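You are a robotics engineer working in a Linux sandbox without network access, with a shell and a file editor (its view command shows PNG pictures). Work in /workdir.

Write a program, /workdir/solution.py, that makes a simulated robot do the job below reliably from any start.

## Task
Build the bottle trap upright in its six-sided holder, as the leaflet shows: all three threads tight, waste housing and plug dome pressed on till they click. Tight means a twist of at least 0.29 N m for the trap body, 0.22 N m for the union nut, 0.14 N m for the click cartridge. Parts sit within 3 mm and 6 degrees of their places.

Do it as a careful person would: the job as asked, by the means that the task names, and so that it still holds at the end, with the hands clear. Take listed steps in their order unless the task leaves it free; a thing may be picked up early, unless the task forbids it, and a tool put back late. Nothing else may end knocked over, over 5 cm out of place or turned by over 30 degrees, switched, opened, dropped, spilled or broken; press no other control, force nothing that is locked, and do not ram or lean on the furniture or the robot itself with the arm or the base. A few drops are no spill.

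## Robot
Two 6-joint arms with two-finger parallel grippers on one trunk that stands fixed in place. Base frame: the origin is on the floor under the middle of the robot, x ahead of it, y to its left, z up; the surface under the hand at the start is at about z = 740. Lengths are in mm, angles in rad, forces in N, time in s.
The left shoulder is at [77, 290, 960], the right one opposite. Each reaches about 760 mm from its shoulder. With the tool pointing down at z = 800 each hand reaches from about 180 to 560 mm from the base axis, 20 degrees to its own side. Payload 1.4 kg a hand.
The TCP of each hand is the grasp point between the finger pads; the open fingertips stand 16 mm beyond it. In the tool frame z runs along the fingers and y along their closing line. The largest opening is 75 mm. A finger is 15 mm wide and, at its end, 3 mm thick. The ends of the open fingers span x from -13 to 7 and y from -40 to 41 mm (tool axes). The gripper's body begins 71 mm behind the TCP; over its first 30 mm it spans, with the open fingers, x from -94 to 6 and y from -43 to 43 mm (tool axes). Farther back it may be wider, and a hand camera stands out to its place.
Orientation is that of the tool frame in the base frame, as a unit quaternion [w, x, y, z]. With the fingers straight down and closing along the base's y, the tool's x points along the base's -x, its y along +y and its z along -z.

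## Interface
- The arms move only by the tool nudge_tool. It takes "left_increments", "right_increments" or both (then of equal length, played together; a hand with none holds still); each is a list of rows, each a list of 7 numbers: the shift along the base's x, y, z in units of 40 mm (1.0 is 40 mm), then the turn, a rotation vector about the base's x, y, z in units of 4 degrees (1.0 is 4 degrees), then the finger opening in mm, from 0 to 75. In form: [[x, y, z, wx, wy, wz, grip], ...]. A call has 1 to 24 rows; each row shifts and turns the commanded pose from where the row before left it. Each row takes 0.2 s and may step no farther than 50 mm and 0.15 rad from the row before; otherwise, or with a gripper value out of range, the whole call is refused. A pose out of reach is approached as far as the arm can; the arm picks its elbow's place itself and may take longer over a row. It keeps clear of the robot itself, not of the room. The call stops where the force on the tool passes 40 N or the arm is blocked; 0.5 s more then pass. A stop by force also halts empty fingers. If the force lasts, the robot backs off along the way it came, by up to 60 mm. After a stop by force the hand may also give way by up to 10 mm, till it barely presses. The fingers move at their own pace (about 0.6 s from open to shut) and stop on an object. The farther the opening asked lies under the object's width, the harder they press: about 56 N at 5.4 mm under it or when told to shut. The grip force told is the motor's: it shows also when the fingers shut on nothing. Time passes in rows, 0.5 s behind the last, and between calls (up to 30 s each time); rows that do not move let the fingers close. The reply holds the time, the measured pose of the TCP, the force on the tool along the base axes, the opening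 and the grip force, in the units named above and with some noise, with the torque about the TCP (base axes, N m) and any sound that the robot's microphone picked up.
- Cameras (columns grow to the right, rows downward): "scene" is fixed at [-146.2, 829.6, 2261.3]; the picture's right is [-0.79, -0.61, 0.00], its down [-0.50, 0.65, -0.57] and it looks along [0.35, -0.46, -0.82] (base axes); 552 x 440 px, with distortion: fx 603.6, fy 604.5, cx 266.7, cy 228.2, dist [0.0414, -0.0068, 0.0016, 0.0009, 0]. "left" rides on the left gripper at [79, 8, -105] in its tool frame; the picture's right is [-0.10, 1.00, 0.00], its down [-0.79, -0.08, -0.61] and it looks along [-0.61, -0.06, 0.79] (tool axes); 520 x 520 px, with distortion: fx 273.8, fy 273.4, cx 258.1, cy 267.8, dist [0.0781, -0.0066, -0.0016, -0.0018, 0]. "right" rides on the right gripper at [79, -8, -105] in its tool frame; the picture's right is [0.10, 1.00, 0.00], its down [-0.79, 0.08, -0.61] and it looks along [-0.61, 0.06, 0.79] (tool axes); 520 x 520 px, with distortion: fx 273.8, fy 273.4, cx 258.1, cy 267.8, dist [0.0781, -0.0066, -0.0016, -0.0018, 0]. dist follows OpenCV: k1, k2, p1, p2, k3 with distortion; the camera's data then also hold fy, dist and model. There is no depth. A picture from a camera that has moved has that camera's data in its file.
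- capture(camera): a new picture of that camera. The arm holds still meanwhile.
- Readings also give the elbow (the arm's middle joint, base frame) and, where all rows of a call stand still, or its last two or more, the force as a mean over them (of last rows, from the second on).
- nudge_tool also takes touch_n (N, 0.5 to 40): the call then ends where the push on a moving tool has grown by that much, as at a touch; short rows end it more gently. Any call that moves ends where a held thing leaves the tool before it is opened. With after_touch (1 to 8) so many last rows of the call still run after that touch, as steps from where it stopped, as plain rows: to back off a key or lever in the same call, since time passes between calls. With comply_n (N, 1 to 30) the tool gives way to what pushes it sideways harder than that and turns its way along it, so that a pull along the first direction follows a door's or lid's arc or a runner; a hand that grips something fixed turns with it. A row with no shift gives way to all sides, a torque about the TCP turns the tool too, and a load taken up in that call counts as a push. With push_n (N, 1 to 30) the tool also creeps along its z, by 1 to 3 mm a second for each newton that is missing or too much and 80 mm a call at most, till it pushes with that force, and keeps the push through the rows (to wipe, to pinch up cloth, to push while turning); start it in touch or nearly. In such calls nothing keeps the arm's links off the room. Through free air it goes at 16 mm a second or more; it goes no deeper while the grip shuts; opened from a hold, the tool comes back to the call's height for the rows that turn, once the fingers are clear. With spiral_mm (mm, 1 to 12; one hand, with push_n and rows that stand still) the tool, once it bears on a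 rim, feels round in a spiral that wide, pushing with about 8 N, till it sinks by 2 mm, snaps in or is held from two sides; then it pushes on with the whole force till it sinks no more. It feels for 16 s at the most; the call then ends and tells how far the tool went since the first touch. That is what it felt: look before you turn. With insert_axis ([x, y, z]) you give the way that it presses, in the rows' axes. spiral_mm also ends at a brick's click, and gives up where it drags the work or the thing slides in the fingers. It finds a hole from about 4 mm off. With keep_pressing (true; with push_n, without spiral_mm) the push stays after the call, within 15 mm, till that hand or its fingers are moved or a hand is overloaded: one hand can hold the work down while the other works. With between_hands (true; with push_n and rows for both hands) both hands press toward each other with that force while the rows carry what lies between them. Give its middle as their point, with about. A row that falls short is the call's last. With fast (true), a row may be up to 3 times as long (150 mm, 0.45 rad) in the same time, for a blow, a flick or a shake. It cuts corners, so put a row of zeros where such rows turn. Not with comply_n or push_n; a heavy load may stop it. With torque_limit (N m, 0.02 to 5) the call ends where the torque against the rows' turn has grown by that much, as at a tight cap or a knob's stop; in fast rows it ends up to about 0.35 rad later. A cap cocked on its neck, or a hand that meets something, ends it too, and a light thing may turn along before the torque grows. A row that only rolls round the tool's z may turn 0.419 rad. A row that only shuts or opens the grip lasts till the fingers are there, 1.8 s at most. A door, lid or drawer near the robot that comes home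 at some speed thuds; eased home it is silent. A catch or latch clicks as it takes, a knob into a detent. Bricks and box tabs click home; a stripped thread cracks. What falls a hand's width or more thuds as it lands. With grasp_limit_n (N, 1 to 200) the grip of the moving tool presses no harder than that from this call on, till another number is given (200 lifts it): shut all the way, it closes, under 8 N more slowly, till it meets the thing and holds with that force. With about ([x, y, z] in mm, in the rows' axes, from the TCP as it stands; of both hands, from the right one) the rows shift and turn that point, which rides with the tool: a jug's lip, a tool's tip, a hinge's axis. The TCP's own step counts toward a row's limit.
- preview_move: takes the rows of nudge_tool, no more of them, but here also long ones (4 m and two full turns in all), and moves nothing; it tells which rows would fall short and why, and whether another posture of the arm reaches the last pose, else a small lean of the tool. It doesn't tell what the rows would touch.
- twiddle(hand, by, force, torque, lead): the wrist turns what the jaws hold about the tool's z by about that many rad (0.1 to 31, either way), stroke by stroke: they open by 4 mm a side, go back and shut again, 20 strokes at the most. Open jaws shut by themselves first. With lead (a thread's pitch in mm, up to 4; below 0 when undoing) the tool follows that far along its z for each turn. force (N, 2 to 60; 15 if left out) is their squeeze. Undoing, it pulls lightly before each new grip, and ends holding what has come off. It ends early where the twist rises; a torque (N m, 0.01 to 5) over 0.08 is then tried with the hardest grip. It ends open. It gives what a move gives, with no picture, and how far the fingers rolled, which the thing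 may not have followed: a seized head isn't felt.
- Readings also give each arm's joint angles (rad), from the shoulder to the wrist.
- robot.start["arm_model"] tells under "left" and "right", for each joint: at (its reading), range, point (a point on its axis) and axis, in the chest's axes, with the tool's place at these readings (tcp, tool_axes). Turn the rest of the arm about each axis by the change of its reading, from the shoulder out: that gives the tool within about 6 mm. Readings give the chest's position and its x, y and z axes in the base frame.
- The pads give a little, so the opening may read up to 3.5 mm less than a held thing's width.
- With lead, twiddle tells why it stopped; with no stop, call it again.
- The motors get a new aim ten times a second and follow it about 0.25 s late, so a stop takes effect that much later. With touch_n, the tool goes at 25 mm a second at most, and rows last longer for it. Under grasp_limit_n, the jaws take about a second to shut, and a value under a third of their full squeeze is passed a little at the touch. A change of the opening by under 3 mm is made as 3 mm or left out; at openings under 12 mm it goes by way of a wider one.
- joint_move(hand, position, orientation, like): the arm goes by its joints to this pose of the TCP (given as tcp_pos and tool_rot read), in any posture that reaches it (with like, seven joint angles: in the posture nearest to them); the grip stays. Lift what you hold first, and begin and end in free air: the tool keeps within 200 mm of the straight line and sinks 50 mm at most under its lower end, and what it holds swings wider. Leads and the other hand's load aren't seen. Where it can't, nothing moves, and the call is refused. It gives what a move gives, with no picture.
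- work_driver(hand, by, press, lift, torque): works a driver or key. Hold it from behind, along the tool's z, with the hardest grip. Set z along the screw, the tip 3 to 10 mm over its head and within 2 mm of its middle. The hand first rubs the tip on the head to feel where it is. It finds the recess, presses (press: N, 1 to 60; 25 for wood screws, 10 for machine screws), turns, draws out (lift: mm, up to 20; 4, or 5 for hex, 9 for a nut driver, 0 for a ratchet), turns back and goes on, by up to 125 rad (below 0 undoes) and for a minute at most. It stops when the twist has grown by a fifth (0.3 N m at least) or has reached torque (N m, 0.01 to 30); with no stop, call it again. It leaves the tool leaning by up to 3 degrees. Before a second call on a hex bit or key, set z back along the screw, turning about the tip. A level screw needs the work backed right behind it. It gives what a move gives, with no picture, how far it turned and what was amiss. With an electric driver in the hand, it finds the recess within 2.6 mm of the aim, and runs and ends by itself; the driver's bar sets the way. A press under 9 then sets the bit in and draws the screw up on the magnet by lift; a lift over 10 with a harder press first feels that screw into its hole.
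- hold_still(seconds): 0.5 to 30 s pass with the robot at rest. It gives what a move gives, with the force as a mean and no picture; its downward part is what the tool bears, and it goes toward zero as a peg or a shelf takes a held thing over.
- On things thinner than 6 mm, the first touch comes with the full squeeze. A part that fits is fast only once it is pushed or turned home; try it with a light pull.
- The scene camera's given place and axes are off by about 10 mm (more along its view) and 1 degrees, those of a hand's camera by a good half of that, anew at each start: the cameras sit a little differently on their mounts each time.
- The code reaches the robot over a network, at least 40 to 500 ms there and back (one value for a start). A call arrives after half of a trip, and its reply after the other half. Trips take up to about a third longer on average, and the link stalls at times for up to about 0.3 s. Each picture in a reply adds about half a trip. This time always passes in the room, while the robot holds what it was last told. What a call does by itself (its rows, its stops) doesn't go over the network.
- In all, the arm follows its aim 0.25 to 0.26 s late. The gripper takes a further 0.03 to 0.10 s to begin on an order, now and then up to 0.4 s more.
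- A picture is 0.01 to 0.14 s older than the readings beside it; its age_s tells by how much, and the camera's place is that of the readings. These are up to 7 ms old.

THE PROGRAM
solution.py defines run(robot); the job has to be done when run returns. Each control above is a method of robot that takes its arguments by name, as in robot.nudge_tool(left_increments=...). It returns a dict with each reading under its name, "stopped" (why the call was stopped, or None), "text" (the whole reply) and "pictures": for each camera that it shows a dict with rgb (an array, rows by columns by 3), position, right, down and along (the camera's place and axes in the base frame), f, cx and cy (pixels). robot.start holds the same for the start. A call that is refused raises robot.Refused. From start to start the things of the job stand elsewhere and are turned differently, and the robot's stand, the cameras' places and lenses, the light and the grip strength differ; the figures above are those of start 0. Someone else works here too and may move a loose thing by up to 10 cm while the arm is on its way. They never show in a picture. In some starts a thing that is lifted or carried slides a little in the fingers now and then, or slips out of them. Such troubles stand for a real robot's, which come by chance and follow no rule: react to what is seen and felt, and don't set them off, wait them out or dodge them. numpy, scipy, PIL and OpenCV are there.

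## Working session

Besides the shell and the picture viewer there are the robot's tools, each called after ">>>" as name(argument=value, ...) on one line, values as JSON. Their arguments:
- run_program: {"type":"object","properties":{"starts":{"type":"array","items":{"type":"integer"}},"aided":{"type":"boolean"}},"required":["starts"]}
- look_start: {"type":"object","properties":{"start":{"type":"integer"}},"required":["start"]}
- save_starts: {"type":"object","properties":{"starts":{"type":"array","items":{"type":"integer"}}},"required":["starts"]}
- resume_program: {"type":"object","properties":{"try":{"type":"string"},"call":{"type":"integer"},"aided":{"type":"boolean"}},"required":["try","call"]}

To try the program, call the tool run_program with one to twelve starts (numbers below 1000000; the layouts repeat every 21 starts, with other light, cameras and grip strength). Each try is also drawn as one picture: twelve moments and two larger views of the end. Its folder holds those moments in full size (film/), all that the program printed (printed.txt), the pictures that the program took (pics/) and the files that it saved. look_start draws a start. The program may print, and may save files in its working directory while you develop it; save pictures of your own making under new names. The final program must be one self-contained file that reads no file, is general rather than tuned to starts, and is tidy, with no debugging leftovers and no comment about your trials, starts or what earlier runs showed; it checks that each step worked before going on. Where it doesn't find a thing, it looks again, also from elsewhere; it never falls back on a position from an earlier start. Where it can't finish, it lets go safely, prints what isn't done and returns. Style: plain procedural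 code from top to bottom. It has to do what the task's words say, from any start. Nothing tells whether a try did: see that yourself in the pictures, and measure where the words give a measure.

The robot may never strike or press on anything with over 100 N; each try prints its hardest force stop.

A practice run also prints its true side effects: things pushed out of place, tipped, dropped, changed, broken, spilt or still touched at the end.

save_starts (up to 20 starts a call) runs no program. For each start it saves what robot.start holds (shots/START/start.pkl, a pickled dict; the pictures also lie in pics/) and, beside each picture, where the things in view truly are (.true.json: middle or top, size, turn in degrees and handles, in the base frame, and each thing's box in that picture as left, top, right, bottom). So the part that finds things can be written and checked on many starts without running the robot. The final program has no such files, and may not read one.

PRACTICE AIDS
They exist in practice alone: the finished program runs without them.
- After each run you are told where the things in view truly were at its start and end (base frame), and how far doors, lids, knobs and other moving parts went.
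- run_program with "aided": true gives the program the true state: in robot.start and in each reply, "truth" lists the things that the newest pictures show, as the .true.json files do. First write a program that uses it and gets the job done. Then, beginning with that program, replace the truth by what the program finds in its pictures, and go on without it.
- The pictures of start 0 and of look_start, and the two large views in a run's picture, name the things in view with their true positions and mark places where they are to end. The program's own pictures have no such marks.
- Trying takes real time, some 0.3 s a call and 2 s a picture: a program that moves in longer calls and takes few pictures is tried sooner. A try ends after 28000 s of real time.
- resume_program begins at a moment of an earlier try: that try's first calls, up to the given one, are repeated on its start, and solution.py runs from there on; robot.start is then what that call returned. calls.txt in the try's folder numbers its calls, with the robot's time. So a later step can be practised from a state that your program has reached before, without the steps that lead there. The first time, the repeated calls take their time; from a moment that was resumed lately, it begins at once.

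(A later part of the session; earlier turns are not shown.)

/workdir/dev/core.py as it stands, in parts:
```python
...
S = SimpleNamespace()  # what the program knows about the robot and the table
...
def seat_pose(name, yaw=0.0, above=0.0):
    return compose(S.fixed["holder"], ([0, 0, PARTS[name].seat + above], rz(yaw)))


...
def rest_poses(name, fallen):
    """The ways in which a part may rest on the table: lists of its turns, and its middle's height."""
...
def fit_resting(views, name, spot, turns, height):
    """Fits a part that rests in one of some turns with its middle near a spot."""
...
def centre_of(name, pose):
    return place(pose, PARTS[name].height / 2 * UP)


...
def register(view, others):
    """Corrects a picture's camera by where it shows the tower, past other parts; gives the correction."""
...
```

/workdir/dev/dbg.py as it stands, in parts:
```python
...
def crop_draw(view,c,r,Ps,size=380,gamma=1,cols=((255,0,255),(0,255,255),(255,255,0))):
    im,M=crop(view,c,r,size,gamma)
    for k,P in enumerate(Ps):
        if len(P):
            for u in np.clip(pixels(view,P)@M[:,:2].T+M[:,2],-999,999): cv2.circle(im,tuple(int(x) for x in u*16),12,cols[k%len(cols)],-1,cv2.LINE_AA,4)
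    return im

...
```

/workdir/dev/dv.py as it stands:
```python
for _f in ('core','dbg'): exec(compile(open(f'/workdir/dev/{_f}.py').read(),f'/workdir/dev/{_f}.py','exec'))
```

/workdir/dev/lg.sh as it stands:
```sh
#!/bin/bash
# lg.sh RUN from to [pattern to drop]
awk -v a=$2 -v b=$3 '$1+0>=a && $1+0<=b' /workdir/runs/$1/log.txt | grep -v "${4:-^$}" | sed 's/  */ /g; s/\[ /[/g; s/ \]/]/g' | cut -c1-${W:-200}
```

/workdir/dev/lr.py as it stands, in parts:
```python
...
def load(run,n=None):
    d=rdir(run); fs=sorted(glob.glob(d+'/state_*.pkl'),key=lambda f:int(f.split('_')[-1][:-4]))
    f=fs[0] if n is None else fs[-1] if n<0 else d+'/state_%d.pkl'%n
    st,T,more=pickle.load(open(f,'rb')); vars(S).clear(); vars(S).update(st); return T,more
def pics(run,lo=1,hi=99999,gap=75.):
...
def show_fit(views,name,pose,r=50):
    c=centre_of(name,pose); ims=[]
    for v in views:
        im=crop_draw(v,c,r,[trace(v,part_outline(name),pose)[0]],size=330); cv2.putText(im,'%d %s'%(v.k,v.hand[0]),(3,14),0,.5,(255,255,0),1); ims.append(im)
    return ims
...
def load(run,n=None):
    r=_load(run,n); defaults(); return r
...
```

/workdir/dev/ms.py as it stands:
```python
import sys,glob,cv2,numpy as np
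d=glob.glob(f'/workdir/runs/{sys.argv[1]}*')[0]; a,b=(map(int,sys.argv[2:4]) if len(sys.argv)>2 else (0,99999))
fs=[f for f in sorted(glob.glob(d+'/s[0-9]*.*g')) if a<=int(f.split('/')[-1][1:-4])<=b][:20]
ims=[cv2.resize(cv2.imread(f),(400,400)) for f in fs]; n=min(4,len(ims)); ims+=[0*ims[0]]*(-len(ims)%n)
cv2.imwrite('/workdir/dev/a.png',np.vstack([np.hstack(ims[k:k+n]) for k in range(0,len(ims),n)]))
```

```bash
cd /workdir/dev && W=190 ./lg.sh 055_start47 175 262 | head -70; python3 ms.py 055_start47 186 258
```

```text
 177 held seal 0.90/114 [0.2 0.5 0.6] [0. -0.4 -0.] gap 4.7 T[seal [463.0, -462.0] yaw -91.0 tilt 0 z [806.0, 811.0]]
 177 taken True gap 4.7
 177 ===== put_in seal right t357 cpu78
 181 watch left [523. -106. 860.]
 183 reg r [-0.5 -0.7 1.3] 0.72/260
 183 reg l [11.1 0.6 -3.4] 0.61/243
 183 see cup 0.77(0.69)/299 moved [0.1 -0. -0.1] at [0.1 -0. 65.9] lean [0.2 0.] T[cup [520.0, -300.0] yaw 150.0 tilt 0 z [748.0, 806.0]]
 183 see seal 0.80(0.62)/178 moved [-1.6 0.3 1.1] at [-2.5 -1.3 90.1] lean [-0.3 0.1] T[seal [518.0, -301.0] yaw -2.0 tilt 0 z [829.0, 834.0]]
 186 reg r [-0.4 -1.5 1.1] 0.68/239
 186 reg l [11.3 1.7 -3.2] 0.61/230
 186 see cup 0.75(0.67)/265 moved [0.1 0. -0.] at [0.2 0. 65.8] lean [0.4 0.1] T[cup [520.0, -300.0] yaw 150.0 tilt 0 z [748.0, 806.0]]
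 186 see seal 0.76(0.46)/172 moved [0.2 -1.1 -0.2] at [0.5 -1.1 75.7] lean [-0.2 0.1] T[seal [521.0, -301.0] yaw -2.0 tilt 0 z [815.0, 820.0]]
 189 reg r [-0.4 -2. 1.2] 0.69/237
 189 reg l [11.6 0.8 -3.5] 0.59/222
 189 see cup 0.72(0.59)/250 moved [0. -0.1 0.] at [0.2 -0. 65.8] lean [0.5 0.1] T[cup [520.0, -300.0] yaw 150.0 tilt 0 z [748.0, 806.0]]
 189 see seal 0.77(0.41)/167 moved [-0.4 -0.1 -0.9] at [-0.6 -0.5 69.1] lean [0.2 0.1] T[seal [520.0, -300.0] yaw -2.0 tilt 0 z [808.0, 813.0]]
 193 reg r [-0.8 -2.1 0.7] 0.69/237
 193 reg l [11.5 0.4 -3.6] 0.59/224
 193 see cup 0.72(0.59)/253 moved [-0. 0.1 0.1] at [0.2 0.1 65.9] lean [0.5 0.3] T[cup [520.0, -300.0] yaw 150.0 tilt 0 z [748.0, 806.0]]
 193 see seal 0.79(0.49)/170 moved [-0.4 0. 0.] at [0. 0.6 70.] lean [0.2 -0.2] T[seal [520.0, -299.0] yaw -2.0 tilt 0 z [809.0, 814.0]]
 195 ===== flatten_ring seal right t391 cpu83
 197 reg r [-0.8 -1.3 0.4] 0.79/217
 197 reg l [11.6 1.6 -3.4] 0.61/227
 197 see seal 0.54(0.42)/154 moved [1.5 0.8 5.7] at [1.5 0.8 59.7] lean [2. -4.7] T[seal [520.0, -299.0] yaw -2.0 tilt 0 z [801.0, 806.0]]
 197 SEAT seal 0.54 [1.5 0.8 5.7] [2. -4.7]
 197 PRESS RING seal [0.31 -0.74 0.]
 200 reg r [-0.2 -0.9 -0.1] 0.79/184
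 202 reg r [0.1 -1.4 0.4] 0.75/176
 214 lowered 9.0 of 17.0 at [521.4 -299.6 819.8] lag [0.3 -0.7 -6.2] F [0.2, -0.2, 7.6] T [0.01, 0.12, 0.02] gap 52.8
 218 reg r [-0. -0.6 -0.4] 0.79/182
 218 reg l [12.2 1.1 -3.7] 0.64/216
 218 see seal 0.45(0.30)/146 moved [0.7 0.6 7.1] at [0.7 0.6 61.1] lean [4.8 -0.5] T[seal [520.0, -299.0] yaw -2.0 tilt 0 z [801.0, 806.0]]
 218 SEAT seal 0.45 [0.7 0.6 7.1] [4.8 -0.5]
 218 PRESS RING seal [1.49 -0.16 0.]
 220 reg r [-0.7 -1. 0.4] 0.84/192
 222 reg r [-0.5 -1.2 0.7] 0.78/181
 233 lowered 8.7 of 17.0 at [522. -297.5 819.9] lag [-0.1 -1.1 -3.3] F [-2.2, -0.2, 4.4] T [-0.01, 0.04, -0.03] gap 52.8
 237 reg r [-0.9 -0.4 0.1] 0.84/190
 237 reg l [12.3 1.7 -3.7] 0.63/216
 237 see seal 0.50(0.34)/148 moved [0.2 1.1 6.2] at [0.2 1.1 60.2] lean [-0.5 6.2] T[seal [520.0, -299.0] yaw -2.0 tilt 0 z [801.0, 806.0]]
 237 SEAT seal 0.50 [0.2 1.1 6.2] [-0.5 6.2]
 237 PRESS RING seal [-0.17 2.19 0.]
 239 reg r [-0.5 -0.7 0.1] 0.81/217
 241 reg r [-0.5 -0.7 0.7] 0.74/231
 253 lowered 10.6 of 17.0 at [522. -298.2 818.] lag [-0.1 -1.6 -4.9] F [4.1, -0.1, 8.9] T [-0.01, 0.16, -0.07] gap 52.8
 255 ===== check_seat seal right t478 cpu89
 257 reg r [-0.4 -0.7 0.3] 0.80/217
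 257 reg l [12.6 1.5 -3.8] 0.60/216
 257 see seal 0.56(0.49)/154 moved [1.5 0.6 5.8] at [1.5 0.6 59.8] lean [-4.4 -3.7] T[seal [520.0, -299.0] yaw -2.0 tilt 3 z [798.0, 806.0]]
 257 SEAT seal 0.56 [1.5 0.6 5.8] [-4.4 -3.7]
 257 ===== build_in body t478 cpu91
 257 direct body 85 0.29
 257 ===== shift_part body t478 cpu92
 257 move body 0.68 [547. -64. 770.]
 257 take body left 0 [104. -48. 0.] q2 1.34
 261 resting body 14 0.65/289 [3.4 0.6 0.] [-0.4 -0.1 0.1] T[body [349.0, -246.0] yaw -126.0 tilt 92 z [725.0, 806.0]]
```

View /workdir/dev/a.png

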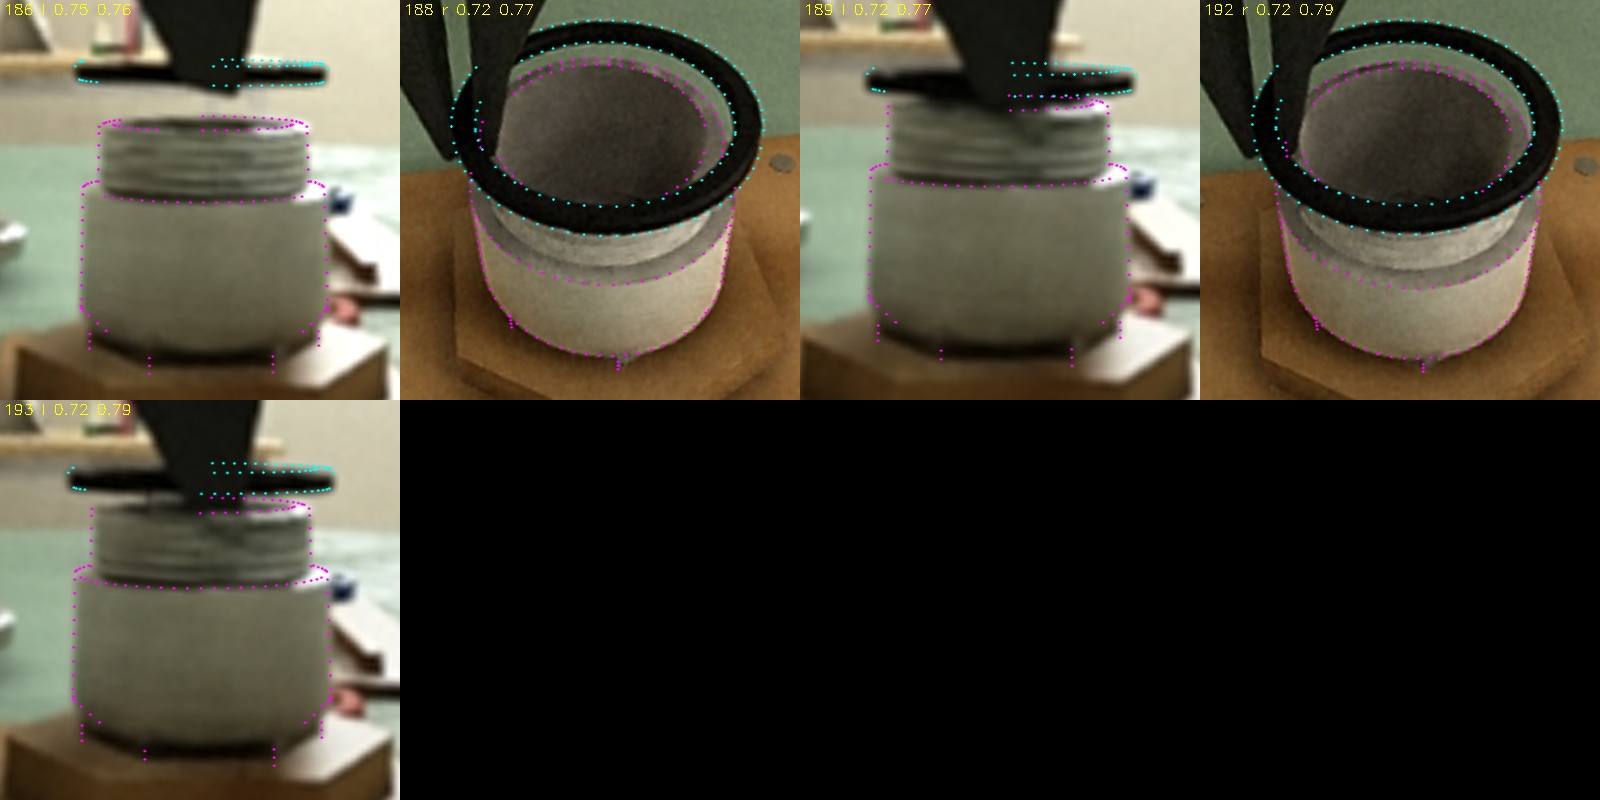

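```bash
cd /workdir/dev && cat > t33.py <<'E'
exec(open('lr.py').read())
import sys
run,st=sys.argv[1],int(sys.argv[2]); name=sys.argv[3]; ks=list(map(int,sys.argv[4:]))
load(run,st)
V=[v for v in pics(run,min(ks),max(ks),gap=14.) if v.k in ks]
ims=[]
for v in V:
    register(v,[(name,seat_pose(name))] if name in S.built else [])
    im=crop_draw(v,centre_of(name,seat_pose(name)),42,[],size=400); cv2.putText(im,'%d %s'%(v.k,v.hand[0]),(3,14),0,.5,(255,255,0),1); ims.append(im)
while len(ims)%4: ims.append(0*ims[0])
cv2.imwrite('a.png',np.vstack([np.hstack(ims[k:k+4]) for k in range(0,len(ims),4)])[...,::-1])
E
export OMP_NUM_THREADS=1; python3 t33.py 055_start47 195 seal 196 197 200 202 217 218 256 257
```

```text
(no output)
```

View /workdir/dev/a.png

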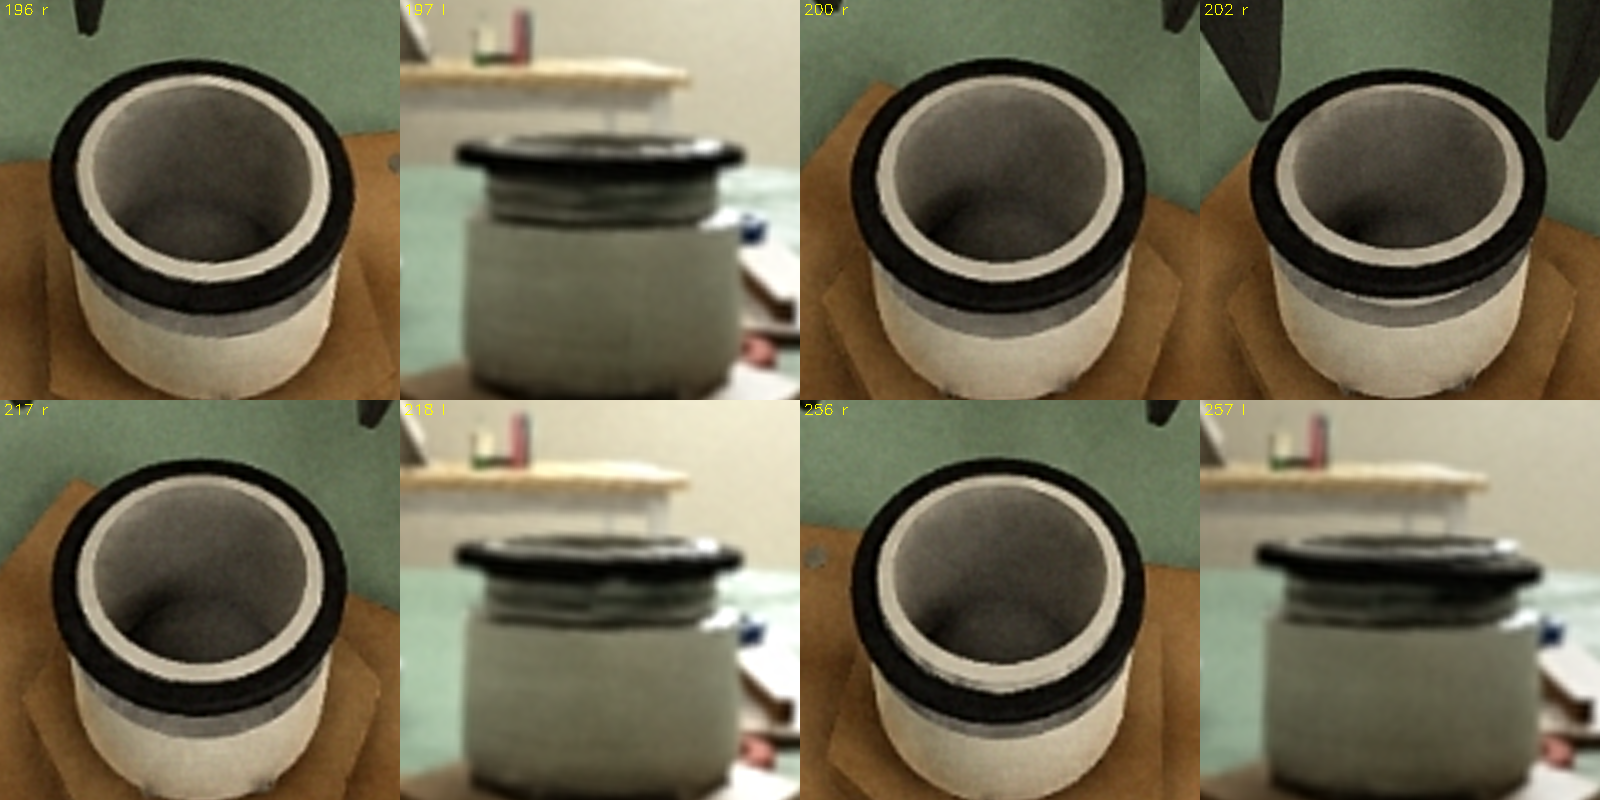

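```bash
cd /workdir/dev && W=175 ./lg.sh 055_start53 880 1400 'reg \|see cartridge\|resting' | cut -c1-170 | awk 'NR<=75'
```

```text
 880 send1 at [516.2 100.8 982.7] lag [-1.8 -1.6 -1.4] F [-3.2, 1.6, -0.1] T [-0.1, -0.04, 0.36] gap 20.4
 881 send1 at [516.1 100.9 983.] lag [-1.7 -1.4 -1.7] F [4.2, -3.6, 1.7] T [-0.06, -0.01, 0.29] gap 20.4
 882 send1 at [515.7 100.7 982.5] lag [-1.4 -0.8 -1.2] F [-3.2, 2.4, 0.0] T [-0.06, -0.09, 0.34] gap 20.4
 883 send1 at [515.6 101.2 982.5] lag [0.1 -0.5 -0.] F [0.3, -0.8, 1.1] T [0.02, 0.03, 0.06] gap 20.4
 885 screwed cartridge 1466
 888 ===== check_seat cartridge left t1415 cpu143
 889 SEAT cartridge 0.77 [1. -0. -1.] [1.7 0.5]
 889 ===== build_in dome t1415 cpu143
 889 direct dome 131 0.00
 889 ===== shift_part dome t1415 cpu143
 889 move dome 0.96 [320. 0. 740.]
 889 take dome right 0 [0. 12. 0.] q2 1.66
 909 held dome 0.55/95 [-0.3 0. -0.8] [-0. -0. 0.] gap 56.4 T[dome [469.0, -347.0] yaw -82.0 tilt 0 z [792.0, 815.0]]
 909 taken True gap 56.4
 910 !! stopped in row 15 (right hand): the held thing left the tool; the commanded pose is now the measured one stopped in row 15 (right hand): the held thing left the t
 910 TROUBLE the dome slipped out of the fingers
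 910 ===== build_in dome t1448 cpu146
 910 FIND AGAIN dome [377. -65. 803.] T[dome [387.0, -125.0] yaw 41.0 tilt 8 z [736.0, 770.0]]
 916 found 2 missing [] dome 0.62[388. -126. 755.]
 916 found again [388. -126. 766.] [-0. -0. -1.] T[dome [388.0, -125.0] yaw 41.0 tilt 0 z [740.0, 762.0]]
 916 direct dome 15 0.00
 916 ===== shift_part dome t1456 cpu148
 916 move dome 0.02 [288. -47. 769.]
 916 take dome right 0 [131. -132. 0.] q2 2.56
 927 held dome 0.51/88 [1.5 -0. -1.3] [0. 2.3 -0.] gap 55.8 T[dome [372.0, -144.0] yaw 40.0 tilt 0 z [787.0, 810.0]]
 927 taken True gap 55.8
 938 lowered 5.3 of 14.0 at [288.8 -47.5 778.9] lag [0.9 -1. -2.5] F [-2.6, -0.8, 3.5] T [-0.02, -0.04, 0.01] gap 55.6
 942 direct dome 102 0.00
 942 ===== shift_part dome t1491 cpu151
 942 move dome 0.80 [444. 270. 769.]
 942 take dome left 0 [131. -78. 0.] q2 1.62
 968 held dome 0.74/95 [1.7 -0. 0.1] [-0. 0. -0.] gap 56.6 T[dome [268.0, -37.0] yaw 50.0 tilt 90 z [789.0, 853.0]]
 968 taken True gap 56.6
 982 lowered 10.6 of 14.0 at [440.1 279.9 776.3] lag [1. -0.9 -3.5] F [0.8, 0.1, 11.8] T [-0.09, -0.07, -0.03] gap 56.6
 986 direct dome 98 0.51
 986 take dome left 0 [-49. 42. 0.] q2 1.96
1006 held dome 0.46/116 [-0.1 -0. -0.5] [-0. -0. 0.] gap 56.6 T[dome [433.0, 305.0] yaw 23.0 tilt 90 z [783.0, 846.0]]
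1006 taken True gap 56.6
1006 ===== put_in dome left t1573 cpu155
1009 watch right [481. -15. 1035.]
1011 see dome 0.42(0.24)/175 moved [1.5 -1.1 2.2] at [-3.8 -0.9 263.4] lean [-4.7 2.6] T[dome [514.0, 101.0] yaw -28.0 tilt 179 z [1004.0, 1028.0]]
1016 see dome 0.40(0.23)/166 moved [0.2 0.7 0.1] at [1.4 0.7 252.] lean [0. 0.2] T[dome [520.0, 101.0] yaw -27.0 tilt 173 z [990.0, 1020.0]]
1019 see dome 0.40(0.27)/165 moved [-0. 0.7 0.] at [-0.1 0.8 248.9] lean [0.3 0.1] T[dome [519.0, 101.0] yaw -27.0 tilt 173 z [987.0, 1016.0]]
1022 see dome 0.38(0.20)/158 moved [0.1 0.4 0.] at [0.7 0.2 250.5] lean [0.2 0.1] T[dome [519.0, 100.0] yaw -28.0 tilt 173 z [988.0, 1018.0]]
1027 lowered 2.4 of 9.0 at [521. 98.8 1000.3] lag [-3.4 0.1 -2.6] F [2.7, -1.7, 3.6] T [0.01, 0.02, 0.01] gap 56.6
1030 see dome 0.38(0.18)/194 moved [1.6 -1.8 -0.6] at [-3.3 -0.8 245.7] lean [5.3 -3.7] T[dome [515.0, 101.0] yaw -28.0 tilt 173 z [986.0, 1017.0]]
1035 see dome 0.35(0.15)/192 moved [-0.6 -0.8 -0.1] at [0.7 -0.6 252.2] lean [0.5 -0.1] T[dome [518.0, 102.0] yaw -28.0 tilt 179 z [996.0, 1020.0]]
1038 see dome 0.36(0.19)/189 moved [0.1 -0.1 -0.] at [1.2 -1. 248.8] lean [0.5 0.2] T[dome [519.0, 102.0] yaw -28.0 tilt 179 z [993.0, 1017.0]]
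1045 lowered 5.8 of 9.0 at [519.4 102.5 999.6] lag [-3.4 0.3 -2.7] F [3.7, -2.0, 4.4] T [-0.01, 0.0, 0.0] gap 56.6
1048 see dome 0.38(0.21)/191 moved [1. -1.6 -0.5] at [-5.5 2.2 247.2] lean [1.4 -0.6] T[dome [513.0, 105.0] yaw -28.0 tilt 178 z [991.0, 1015.0]]
1052 see dome 0.38(0.19)/187 moved [-0. 0.1 -0.4] at [1.1 0.4 250.9] lean [0.1 -0.1] T[dome [519.0, 103.0] yaw -28.0 tilt 179 z [995.0, 1019.0]]
1055 see dome 0.37(0.19)/193 moved [-0.5 -0.1 -0.7] at [0.1 -0.9 249.] lean [0.2 0.2] T[dome [518.0, 101.0] yaw -28.0 tilt 179 z [993.0, 1017.0]]
1059 see dome 0.39(0.21)/186 moved [0.6 0.3 1.1] at [1.9 -0.6 251.2] lean [0.4 -0.1] T[dome [519.0, 101.0] yaw -28.0 tilt 179 z [996.0, 1019.0]]
1066 lowered 5.3 of 9.0 at [518.5 101. 999.7] lag [-1.8 -0.4 -1.] F [2.3, -0.7, 1.6] T [-0.03, 0.01, 0.01] gap 56.6
1069 see dome 0.43(0.34)/189 moved [-1.6 0.4 -0.4] at [-5.6 0.7 250.3] lean [1.3 -1.1] T[dome [515.0, 101.0] yaw -28.0 tilt 179 z [994.0, 1018.0]]
1072 see dome 0.41(0.29)/185 moved [0.3 0.4 -0.3] at [0.3 0.7 251.1] lean [0.2 -0.2] T[dome [520.0, 101.0] yaw -28.0 tilt 179 z [995.0, 1018.0]]
1076 see dome 0.39(0.19)/188 moved [0.5 0.3 -0.3] at [1. 0.2 249.4] lean [-0.5 -0.1] T[dome [520.0, 101.0] yaw -28.0 tilt 179 z [995.0, 1019.0]]
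1080 see dome 0.42(0.28)/187 moved [-0.2 0.2 0.2] at [-0.3 -0.2 248.9] lean [0.3 0.] T[dome [519.0, 100.0] yaw -28.0 tilt 179 z [993.0, 1016.0]]
1091 lowered 5.8 of 9.0 at [521.1 100.3 999.6] lag [-2.1 0.6 -2.6] F [3.9, -0.5, 3.1] T [0.05, 0.08, -0.01] gap 56.6
1094 see dome 0.40(0.31)/193 moved [-2. -0. -0.3] at [-4.2 0.8 246.1] lean [1. -0.1] T[dome [516.0, 102.0] yaw -28.0 tilt 180 z [990.0, 1013.0]]
1099 see dome 0.39(0.28)/189 moved [0. -0.7 0.7] at [0.2 -0.1 252.5] lean [0.2 0.1] T[dome [520.0, 101.0] yaw -28.0 tilt 179 z [997.0, 1020.0]]
1102 see dome 0.40(0.29)/191 moved [0.5 0.7 0.1] at [0.3 0.6 250.3] lean [-0.1 -0.2] T[dome [520.0, 101.0] yaw -28.0 tilt 179 z [994.0, 1018.0]]
1113 lowered 5.1 of 9.0 at [521.2 101. 999.5] lag [-2.2 0.9 -2.9] F [2.8, -1.6, 4.1] T [0.02, 0.01, 0.04] gap 56.6
1116 see dome 0.42(0.34)/191 moved [-1.9 0.6 -0.5] at [-4.9 1.4 247.3] lean [1.1 -0.1] T[dome [516.0, 102.0] yaw -28.0 tilt 180 z [992.0, 1014.0]]
1122 see dome 0.41(0.24)/190 moved [0.9 0.7 -0.6] at [1.8 0.7 251.7] lean [-0.1 -0.5] T[dome [521.0, 101.0] yaw -28.0 tilt 179 z [995.0, 1018.0]]
1126 see dome 0.38(0.28)/192 moved [-0.2 -0.2 0.4] at [0.4 -0.8 250.1] lean [-0. -0.3] T[dome [520.0, 100.0] yaw -28.0 tilt 179 z [994.0, 1017.0]]
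1137 lowered 5.6 of 9.0 at [521.9 100.6 999.8] lag [-1.5 -0. -1.] F [5.8, -2.5, 4.5] T [0.05, 0.02, 0.02] gap 56.6
1140 see dome 0.38(0.22)/194 moved [0.9 -1.5 -0.9] at [-0.2 -1.2 249.7] lean [-0.3 1.1] T[dome [518.0, 102.0] yaw -28.0 tilt 180 z [994.0, 1017.0]]
1143 see dome 0.41(0.28)/188 moved [1.1 1.4 1.] at [1.2 1.4 253.1] lean [0.3 0.4] T[dome [518.0, 103.0] yaw -27.0 tilt 180 z [997.0, 1021.0]]
1151 see dome 0.39(0.23)/192 moved [-0.8 -0.8 -1.] at [0.1 -1.6 247.5] lean [-0.1 -0.1] T[dome [518.0, 101.0] yaw -28.0 tilt 179 z [992.0, 1015.0]]
1154 see dome 0.37(0.20)/191 moved [0.4 0.5 0.3] at [1.8 0.7 250.1] lean [-0.2 -0.] T[dome [519.0, 102.0] yaw -28.0 tilt 179 z [994.0, 1018.0]]
1165 lowered 5.3 of 9.0 at [518.2 101.7 1000.1] lag [-0.6 -0.6 -0.8] F [5.7, -3.2, 3.4] T [0.02, 0.03, -0.03] gap 56.6
1166 TROUBLE the dome doesn't go on the cartridge
1180 lowered 10.6 of 14.0 at [439.2 285.9 775.] lag [-2. 1.9 -2.9] F [-2.4, 0.3, 3.2] T [0.09, 0.05, 0.0] gap 56.6
1184 ===== build_in dome t1761 cpu179
```

```bash
cd /workdir/dev && cat src/66_find.py src/65_survey.py; W=175 ./lg.sh 055_start53 1184 1500 'reg \|see cartridge\|see dome' | cut -c1-170
```

```text
# How each paint differs from the table's, as logarithms of red over green and of green over blue.
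PAINTS = {"table": (0, 0), "plain": (0.13, -0.09), "wood": (0.4, 0.32), "red": (1.1, 0.29), "blue": (-0.4, -0.68), "brass": (0.41, 1.26)}
# What gives a part away, as paint_spots takes it. The tube mirrors the table, but its mouth is dark.
PATCHES = {"plain": ("plain", 22, 17, 52, 12), "seal": ("black", 12, 27.5, 42, 3), "tube": ("black", 98, 5, 24, 4), "washer": ("blue", 14, 18, 36, 2),
           "gasket": ("red", 6, 25, 42, 2), "cartridge": ("brass", 14, 6, 32, 2)}


def shows(view, points):
    """Which points of space are in a picture's free part."""
    return in_sight(view, pixels(view, points)) & ((points - view.pose[0]) @ view.pose[1][:, 2] > 20)


def table_grid(cell):
    x, y = np.meshgrid(np.arange(-360, 381, cell), np.arange(-600, 601, cell), indexing="ij")
    return place(S.fixed["holder"], np.dstack([x, y, 0 * x]))


def paint(view, name):
    """Where a picture shows one of the paints, or black."""
    if not hasattr(view, "paints"):
        logs = np.log(cv2.GaussianBlur(view.rgb.astype(np.float32), (0, 0), 1) + 6)
        spots = table_grid(15)[6:-14, 6:-6].reshape(-1, 3)
        spots = spots[shows(view, spots)]
        logs -= np.median(sample(logs, pixels(view, spots)) if len(spots) > 20 else logs[:200].reshape(-1, 3), 0)
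        view.paints = cdist((logs[..., :2] - logs[..., 1:]).reshape(-1, 2), list(PAINTS.values())).argmin(1).reshape(view.hidden.shape).astype(np.uint8)
        view.black = logs.mean(2) < -1.15
    return np.float32(view.black if name == "black" else view.paints == list(PAINTS).index(name))


def stencil(view, name):
    """A picture in which nothing but one paint shows."""
    return SimpleNamespace(**{**vars(view), "store": {"planes": cv2.GaussianBlur(np.dstack([40 * paint(view, name)] * 3), (0, 0), 1.2)}})


def leaflet_outline(eye):
    """The leaflet's lower edge and the lower ends of its sides."""
    slope = ry(LEAFLET_LEAN)[:, 2]
    foot = [([0, y, 0], [0, 1, 0]) for y in np.linspace(-LEAFLET_HALF, LEAFLET_HALF, 30)]
    sides = [(up * slope + [0, y, 0], slope) for y in (-LEAFLET_HALF, LEAFLET_HALF) for up in np.arange(4, 70, 4)]
    return [np.array(column, float) for column in zip(*foot, *sides)]


def find_leaflet(views):
    """Finds the leaflet by where it covers the table."""
    start = S.fixed["leaflet"]
    line = place(start, [[20, y, 20] for y in range(-300, 301, 50)])
    views = sorted(views, key=lambda view: -shows(view, line).sum())[:8]
    masks = [stencil(view, "table") for view in views]
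    guesses = [(start[0], start[1] @ rz(a * DEG)) for a in sorted(range(-20, 21, 4), key=abs)]
    S.fixed["leaflet"] = locate(masks, leaflet_outline, guesses, spread_in(start[1], [30, 75, 0.5], [0.1, 0.1, 3])).pose
    S.leaflet_doubt = np.zeros(3)


def unscreened(eye, points):
    """Which points neither the leaflet nor the robot's trunk covers, seen from a place."""
    ends = np.array([(TRUNK + side * (TRUNK_HALF + 4) - eye) / (points - eye + 1e-6) for side in (-1, 1)])
    past_trunk = np.maximum(ends.min(0).max(-1), 0) > np.minimum(ends.max(0).min(-1), 1)
    page = invert(compose(S.fixed["leaflet"], (np.zeros(3), ry(LEAFLET_LEAN))))
    eye, points = place(page, eye), place(page, points)
    crossing = eye + (points - eye) * (eye[0] / np.minimum(eye[0] - points[..., :1], -1e-6))
    return past_trunk & ((points[..., 0] < 0) | (np.abs(crossing[..., 1]) > LEAFLET_HALF + 5))


def paint_spots(views, colour, height, radius, clear, count):
    """The places at a height over the table where the pictures agree on a ring of paint with none at the distance clear round it."""
    cell = 5
    grid = table_grid(cell) + height * UP
    total, weights = 0, 0.1
    for view in views:
        sight = view.pose[0] - grid
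        weight = shows(view, grid) * unscreened(view.pose[0], grid) * (sight[..., 2] / norm(sight)) ** 2 * (300 / np.maximum(norm(sight), 250)) ** 2
        total, weights = total + weight * sample(paint(view, colour), pixels(view, grid)), weights + weight
    plan = cv2.GaussianBlur(np.float32(total / weights), (0, 0), 0.6)
    cells = np.dstack(np.indices(plan.shape)[::-1])
    ring, round_it = ([sample(plan, cells + r / cell * level(a)[:2]) for a in np.arange(12) * np.pi / 6] for r in (radius, clear))
    page = place(invert(S.fixed["leaflet"]), grid)
    free = (page[..., 0] < -5) | (np.abs(page[..., 1]) > LEAFLET_HALF + 15)
    scores = (free * (np.mean(ring, 0) - np.percentile(round_it, 75, 0))).ravel()
    grid, paints = grid.reshape(-1, 3), (free * plan ** 3).ravel() + 1e-9
    spots = [grid[k] for k in peaks(scores, grid, 0.9 * clear, count) if scores[k] > max(0.25 * scores.max(), 0.05)]
    for _ in range(3):
        spots = [np.average(grid, 0, paints * (norm(grid - spot) < 0.9 * clear)) for spot in spots]
    return spots


def rest_poses(name, fallen):
    """The ways in which a part may rest on the table: lists of its turns, and its middle's height."""
    part, yaws = PARTS[name], np.arange(0, 360, 15) * DEG
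    turns = yaws[:4] if name == "cup" else yaws if name == "body" else [0]
    upright = [([rz(yaw) @ rx(flip) for yaw in turns], part.height / 2) for flip in (0, np.pi)]
    lying = [([rz(yaw) @ rx(np.pi / 2 + part.slope) @ rz(roll) for yaw in yaws], part.lying) for roll in ((-0.25, np.pi + 0.25) if name == "body" else (0,))]
    if not fallen:
        return lying if name in ("body", "cartridge") else upright[:1]
    return upright[:1 if name in ("seal", "tube", "gasket") else 2] * (name != "cartridge") + lying * (part.height > 15)


def ground_under(spot):
    """The height of the table, the rack's rails or the wooden plates at a spot."""
    tops = [pose[0][2] + half[2] for pose, half, _ in fixed_blocks("holder") + fixed_blocks("rack")[:2]
            if (np.abs(place(invert(pose), spot))[:2] < np.add(half[:2], 3)).all()]
    return max([TABLE] + tops)


def best_views(views, spot, radius):
    """The few nearest pictures that show all of a spot from above."""
    ring = spot + radius * np.array([level(a) for a in np.arange(6)] + [UP])
    merits = [(shows(view, ring) & unscreened(view.pose[0], ring)).mean() ** 3 * (view.pose[0] - spot)[2] / max(norm(view.pose[0] - spot), 200) ** 2
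              for view in views]
    return [views[k] for k in np.argsort(merits)[::-1][:3] if merits[k] > 0.4 * max(merits)]


def fit_resting(views, name, spot, turns, height):
    """Fits a part that rests in one of some turns with its middle near a spot."""
    part = PARTS[name]
    middle = np.array([*spot[:2], ground_under(spot) + height])
    views = best_views(views, middle, part.radius)
    if not views:
        return SimpleNamespace(score=0)
    lies, perched = not standing((0, turns[0] * np.sign(turns[0][2, 2]))), name == "cartridge"
    spread = spread_in(np.eye(3), [7, 7, 5 if perched else 2], [7 if perched else 2] * 2 + [8] if lies else [0.5, 0.5, 8 if len(turns) > 1 else 0.01])
    outline = part_outline(name, anchor=part.height / 2, spacing=4)
    fit = locate(views, outline, [(middle, R) for R in turns], spread)
    alone = [fit_pose([view], outline, fit.pose, [2] * 3 + [DEG] * 3, (3, 1.5)) for view in views]
    fit.score = np.average([own.support for own in alone], weights=[own.count + 1 for own in alone]) - 0.005 * fit.strayed
    fit.pose = place(fit.pose, -part.height / 2 * UP), fit.pose[1]
    return fit


def find_parts(views, names, fallen=False):
    """Finds parts in pictures of the table, the clearest first, away from those that are known; gives the names of those not found."""
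    finds, sought = [], {}
    for name in names:
        for turns, height in rest_poses(name, fallen):
            patch = PATCHES[name if name in PATCHES and (name != "tube" or height > PARTS[name].radius) else "plain"]
            sought.setdefault(patch, []).append((name, turns, height))
    for patch, rests in sought.items():
        for spot in paint_spots(views, *patch):
            if all(norm((spot - centre_of(other, pose))[:2]) > 15 for other, pose in S.places.items() if other not in names):
                finds += [(fit_resting(views, name, spot, turns, height), name) for name, turns, height in rests]
            for view in views:
                view.store.clear()
    missing, colours = list(names), {name: PATCHES.get(name, PATCHES["plain"])[0] for name in PARTS}
    for fit, name in sorted(finds, key=lambda find: -find[0].score):
        alike = [centre_of(other, pose) for other, pose in S.places.items() if other not in missing and colours[other] == colours[name]]
        if name in missing and fit.score > 0.35 and all(norm((centre_of(name, fit.pose) - at)[:2]) > 35 for at in alike):
            S.places[name] = fit.pose
            missing.remove(name)
    return missing
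# ---------------------------------------------------------------- finding the parts

def view_of(target, distance, earlier=()):
    """Takes a picture of a spot on the table, from a side from which the earlier ones don't show it."""
    under = TRUNK_HALF[:2] + 60 - [target[0], abs(target[1])]
    if under.min() > 0:
        target = target + ([under[0], 0, 0] if under[0] < under[1] else [0, under[1] * np.sign(target[1]), 0])
    sights = [unit(target - view.pose[0]) for view in earlier if norm(target - view.pose[0]) < 1.5 * distance and in_sight(view, pixels(view, [target]))[0]]
    choices = []
    for hand in (hand for hand in SIDE if target[1] * SIDE[hand] > -150):
        room = room_for(hand)
        for aside in np.arange(-75, 76, 15) * DEG:
            for tilt, farther in ((-15, 1), (0, 1), (12, 1), (24, 1), (36, 1), (0, 1.25), (24, 1.25), (36, 1.25), (36, 1.6), (48, 1.6), (48, 2.1)):
                pose = viewpoint(hand, target, tool(bearing(target - shoulder(hand)) + aside, tilt * DEG), farther * distance, (0, -0.45))
                if slack(hand, pose) > 0.1 and room(pose) > 30:
                    eye = place(pose, mount(hand)[0])
                    novelty = min([norm(unit(target - eye) - seen) for seen in sights] + [0.6]) + unscreened(eye, target + 10 * UP)
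                    choices.append((2 * novelty - farther - 0.1 * abs(aside) - 0.01 * abs(tilt - 24) - norm(target - shoulder(hand)) / 2000, hand, pose))
    if not choices:
        raise Trouble("a spot on the table can't be looked at")
    _, hand, pose = max(choices, key=lambda choice: choice[0])
    S.grip[hand] = 75.0
    travel(hand, pose)
    return look(hand)


def look_round(earlier=()):
    """Pictures of all the table round the holder, of each spot from two new sides."""
    views = []
    for y in (400, 135, -135, -400):
        for x in (-160, -160, 140, 140):
            views.append(view_of(place(S.fixed["holder"], [x, y, 0]), 320, [*earlier, *views]))
            learn_from(views[-1])
    return views
1184 resting dome 20 0.53/112 [10.2 -0.5 0.] [-0. -0. 1.5] T[dome [451.0, 283.0] yaw -159.0 tilt 90 z [735.0, 804.0]]
1184 ===== build_in dome t1761 cpu179
1184 direct dome 92 0.31
1184 take dome left 0 [-49. 42. 0.] q2 1.96
1186 resting dome 14 0.53/114 [0.4 -0.5 0.4] [-0.2 -0.1 -0.1] T[dome [451.0, 283.0] yaw -159.0 tilt 90 z [735.0, 804.0]]
1190 resting dome 4 0.47/116 [0.2 1.1 -1.] [0.7 0.3 -0.4] T[dome [451.0, 283.0] yaw -159.0 tilt 90 z [735.0, 804.0]]
1199 held dome 0.45/113 [-0.6 0. -0.3] [0. 0. -0.] gap 54.8 T[dome [442.0, 303.0] yaw -159.0 tilt 90 z [780.0, 850.0]]
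1199 taken True gap 54.8
1199 ===== put_in dome left t1776 cpu181
1203 watch right [482. -16. 1034.]
1223 lowered 5.3 of 9.0 at [522.8 100.2 999.6] lag [-5.6 0.9 -3.7] F [0.1, 1.0, 1.4] T [0.0, -0.02, 0.04] gap 54.8
1241 lowered 5.4 of 9.0 at [520.2 102.1 999.5] lag [-2.7 0.8 -3.2] F [-0.3, 0.0, 2.7] T [0.07, 0.04, -0.01] gap 54.8
1261 lowered 2.0 of 9.0 at [520.9 98.7 1000.5] lag [-3.5 0.5 -3.8] F [2.6, -1.6, 4.1] T [0.02, 0.0, -0.02] gap 54.8
1275 lowered 6.2 of 9.0 at [521.6 103.4 1000.] lag [-2.5 1. -4.7] F [4.9, -1.9, 4.8] T [-0.01, 0.08, -0.02] gap 54.8
1297 pressed False at [522.1 104. 999.8] lag [-0.2 -0.6 0.2] F [-3.7, 1.8, -2.8] T [-0.05, -0.05, 0.04] gap 54.8
1318 !! stopped in row 1 (left hand): the arm was blocked; the commanded pose is now the measured one stopped in row 1 (left hand): the arm was blocked; the commanded pos
1318 pressed False at [531.8 98.2 995.9] lag [0. 0. 0.] F [-1.9, 1.4, 3.8] T [-0.05, -0.04, 0.01] gap 54.8
1318 TROUBLE the dome doesn't click
1330 lowered 10.4 of 14.0 at [449.1 287. 775.2] lag [0.3 1.7 -5.2] F [-1.7, -1.2, 4.3] T [0.05, 0.07, -0.01] gap 54.8
1334 resting dome 20 0.25/114 [-12.4 17.9 -0.7] [2. 0.7 -1.5] T[dome [441.0, 308.0] yaw -89.0 tilt 0 z [740.0, 762.0]]
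1334 ===== build_in dome t1926 cpu192
1334 direct dome 91 0.19
1334 ===== shift_part dome t1926 cpu193
1334 move dome 0.66 [397. 451. 769.]
1334 take dome left 0 [131. -96. 0.] q2 1.51
1337 resting dome 14 0.21/118 [-5.6 7.1 -0.4] [1.1 0.8 31.] T[dome [441.0, 308.0] yaw -89.0 tilt 0 z [740.0, 762.0]]
1337 FIND AGAIN dome [452. 280. 768.] T[dome [441.0, 308.0] yaw -89.0 tilt 0 z [740.0, 762.0]]
1343 found 2 missing [] dome 0.63[440. 309. 751.]
1343 found again [440. 309. 740.] [0. 0. 1.] T[dome [441.0, 308.0] yaw -89.0 tilt 0 z [740.0, 762.0]]
1343 taken False gap 74.8
1343 direct dome 135 0.94
1343 take dome left 0 [0. 37. 0.] q2 2.39
1345 resting dome 14 0.62/99 [0.5 -0.3 1.2] [-0. -0. 0.] T[dome [441.0, 308.0] yaw -89.0 tilt 0 z [740.0, 762.0]]
1354 resting dome 4 0.55/108 [-1.1 -0.2 0.5] [-0. -0.1 -0.] T[dome [441.0, 308.0] yaw -89.0 tilt 0 z [740.0, 762.0]]
1363 held dome 0.55/108 [-0.5 0. -0.] [-0. -0. 0.] gap 56.4 T[dome [421.0, 308.0] yaw -89.0 tilt 0 z [790.0, 813.0]]
1363 taken True gap 56.4
1363 ===== put_in dome left t1969 cpu198
1366 watch right [478. -18. 1038.]
1381 lowered 7.7 of 9.0 at [519.2 102.5 999.] lag [-1.3 1.2 -4.7] F [3.0, -0.8, 5.9] T [0.1, 0.15, 0.03] gap 56.4
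1388 !! None heard: snap
1395 pressed True at [519.5 102.5 997.9] lag [-0.2 -0.1 1.1] F [-4.3, 2.0, -2.9] T [-0.04, -0.1, -0.02] gap 56.4
1398 ===== check_seat dome left t2012 cpu201
1400 SEAT dome 0.50 [1. -0.7 0.2] [-0.6 -0.4]
1402 END t2022 cpu201 T[cup [521.0, 100.0] yaw 150.0 tilt 0 z [748.0, 806.0]] T[seal [520.0, 100.0] yaw -39.0 tilt 0 z [792.0, 796.0]] T[body [526.0, 106.0] yaw 46.0 tilt
```

```bash
cd /workdir/dev && for r in ../runs/04[6-9]_* ../runs/05[25]_*; do grep -A4 "left the tool" $r/log.txt | grep "left the tool\|FIND AGAIN\|found again" | sed 's/  */ /g; s/; the commanded.*//' | cut -c1-150 | sed "s|^|$(basename $r) |"; done; grep -h -i "slip\|slid" ../runs/055_*/printed.txt ../runs/052_*/printed.txt | sort | uniq -c; W=175 ./lg.sh 055_start53 910 928
```

```text
046_start21  101 !! stopped in row 3 (right hand): the held thing left the tool
046_start21  103 FIND AGAIN cup [514. -6. 831.] T[cup [564.0, -105.0] yaw -128.0 tilt 90 z [730.0, 806.0]]
052_start49  607 !! stopped in row 3 (left hand): the held thing left the tool
052_start49  607 FIND AGAIN housing [375. 312. 840.] T[housing [392.0, 313.0] yaw -44.0 tilt 0 z [740.0, 789.0]]
052_start49  612 found again [392. 312. 740.] [0. 0. 1.] T[housing [392.0, 313.0] yaw -44.0 tilt 0 z [740.0, 789.0]]
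052_start51 1033 !! stopped in row 2 (left hand): the held thing left the tool
052_start51 1033 FIND AGAIN dome [609. -25. 776.] T[dome [623.0, -26.0] yaw 1.0 tilt 0 z [740.0, 762.0]]
052_start51 1040 found again [622. -27. 737.] [0. 0. 1.] T[dome [623.0, -26.0] yaw 1.0 tilt 0 z [740.0, 762.0]]
052_start59  165 !! stopped in row 10 (right hand): the held thing left the tool
052_start59  165 FIND AGAIN seal [526. -39. 858.] T[seal [518.0, -128.0] yaw 66.0 tilt 3 z [745.0, 753.0]]
052_start59  170 found again [ 519. -129. 745.] [-0.01 -0. 1. ] T[seal [518.0, -128.0] yaw 66.0 tilt 3 z [745.0, 753.0]]
052_start62  560 !! stopped in row 3 (right hand): the held thing left the tool
052_start62  560 FIND AGAIN housing [630. -88. 835.] T[housing [665.0, -144.0] yaw -63.0 tilt 79 z [731.0, 799.0]]
052_start62  566 found again [ 649. -126. 767.] [ 0.5 -0.87 0. ] T[housing [665.0, -144.0] yaw -63.0 tilt 79 z [731.0, 799.0]]
055_start47  779 !! stopped in row 4 (right hand): the held thing left the tool
055_start47  779 FIND AGAIN strainer [356. 44. 891.] T[strainer [398.0, 24.0] yaw 59.0 tilt 180 z [740.0, 762.0]]
055_start53  910 !! stopped in row 15 (right hand): the held thing left the tool
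055_start53  910 FIND AGAIN dome [377. -65. 803.] T[dome [387.0, -125.0] yaw 41.0 tilt 8 z [736.0, 770.0]]
055_start73  960 !! stopped in row 2 (left hand): the held thing left the tool
055_start73  960 FIND AGAIN dome [577. -32. 778.] T[dome [585.0, -34.0] yaw 157.0 tilt 0 z [740.0, 762.0]]
      3 the dome slipped out of the fingers: trying again
      2 the housing slipped out of the fingers: trying again
      1 the seal slipped out of the fingers: trying again
      1 the strainer slipped out of the fingers: trying again
 910 !! stopped in row 15 (right hand): the held thing left the tool; the commanded pose is now the measured one stopped in row 15 (right hand): the held thing left the tool; 
 910 TROUBLE the dome slipped out of the fingers
 910 ===== build_in dome t1448 cpu146
 910 FIND AGAIN dome [377. -65. 803.] T[dome [387.0, -125.0] yaw 41.0 tilt 8 z [736.0, 770.0]]
 916 found 2 missing [] dome 0.62[388. -126. 755.]
 916 found again [388. -126. 766.] [-0. -0. -1.] T[dome [388.0, -125.0] yaw 41.0 tilt 0 z [740.0, 762.0]]
 916 direct dome 15 0.00
 916 ===== shift_part dome t1456 cpu148
 916 move dome 0.02 [288. -47. 769.]
 916 take dome right 0 [131. -132. 0.] q2 2.56
 918 resting dome 14 0.58/82 [0.4 -0. 0.2] [0.3 0.1 -0.] T[dome [388.0, -125.0] yaw 41.0 tilt 0 z [740.0, 762.0]]
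 923 resting dome 4 0.45/85 [0.1 -0.3 0.2] [0.9 0.3 -0.] T[dome [388.0, -125.0] yaw 41.0 tilt 0 z [740.0, 762.0]]
 927 held dome 0.51/88 [1.5 -0. -1.3] [0. 2.3 -0.] gap 55.8 T[dome [372.0, -144.0] yaw 40.0 tilt 0 z [787.0, 810.0]]
 927 taken True gap 55.8grep: ../runs/047_start37/log.txt: No such file or directory
```

```bash
cd /workdir/dev && export OMP_NUM_THREADS=1; cat > t34.py <<'E'
exec(open('lr.py').read())
load('055_start53',910)
V=pics('055_start53',911,923)
print([v.k for v in V])
spot=np.array([387.5,-125.,760])
ims=[]
for views in (V[:2],V[2:3],V[3:4]):
  for turns,height in rest_poses('dome',True):
    f=fit_resting(views,'dome',spot,turns,height)
    print([v.k for v in views],turns[0][2,2].round(1),'%.2f'%f.score,'%.2f'%f.support,f.count,centre_of('dome',f.pose).round(1),'%.1f'%f.strayed)
    if abs(turns[0][2,2])>.9: ims+=show_fit(views,'dome',f.pose,45)
cv2.imwrite('a.png',np.vstack([np.hstack(ims[k:k+4]) for k in range(0,8,4)])[...,::-1])
E
python3 t34.py
```

```text
[914, 916, 918, 923]
[914, 916] 1.0 0.58 0.58 150 [ 389.1 -126.8  751.6] 0.3
[914, 916] -1.0 0.62 0.63 146 [ 388.1 -127.   755. ] 4.0
[914, 916] 0.0 0.24 0.24 135 [ 393.  -129.8  768.3] 1.7
[918] 1.0 0.58 0.60 84 [ 388.7 -126.9  752.1] 0.4
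[918] -1.0 0.56 0.54 64 [ 389.2 -126.2  754.7] 3.5
[918] 0.0 0.26 0.26 73 [ 391.7 -131.5  768.5] 1.3
[923] 1.0 0.66 0.66 84 [ 386.  -130.   752.9] 1.6
[923] -1.0 0.42 0.43 67 [ 392.1 -123.9  754.5] 3.6
[923] 0.0 0.30 0.32 66 [ 396.6 -132.1  772.2] 5.7
```

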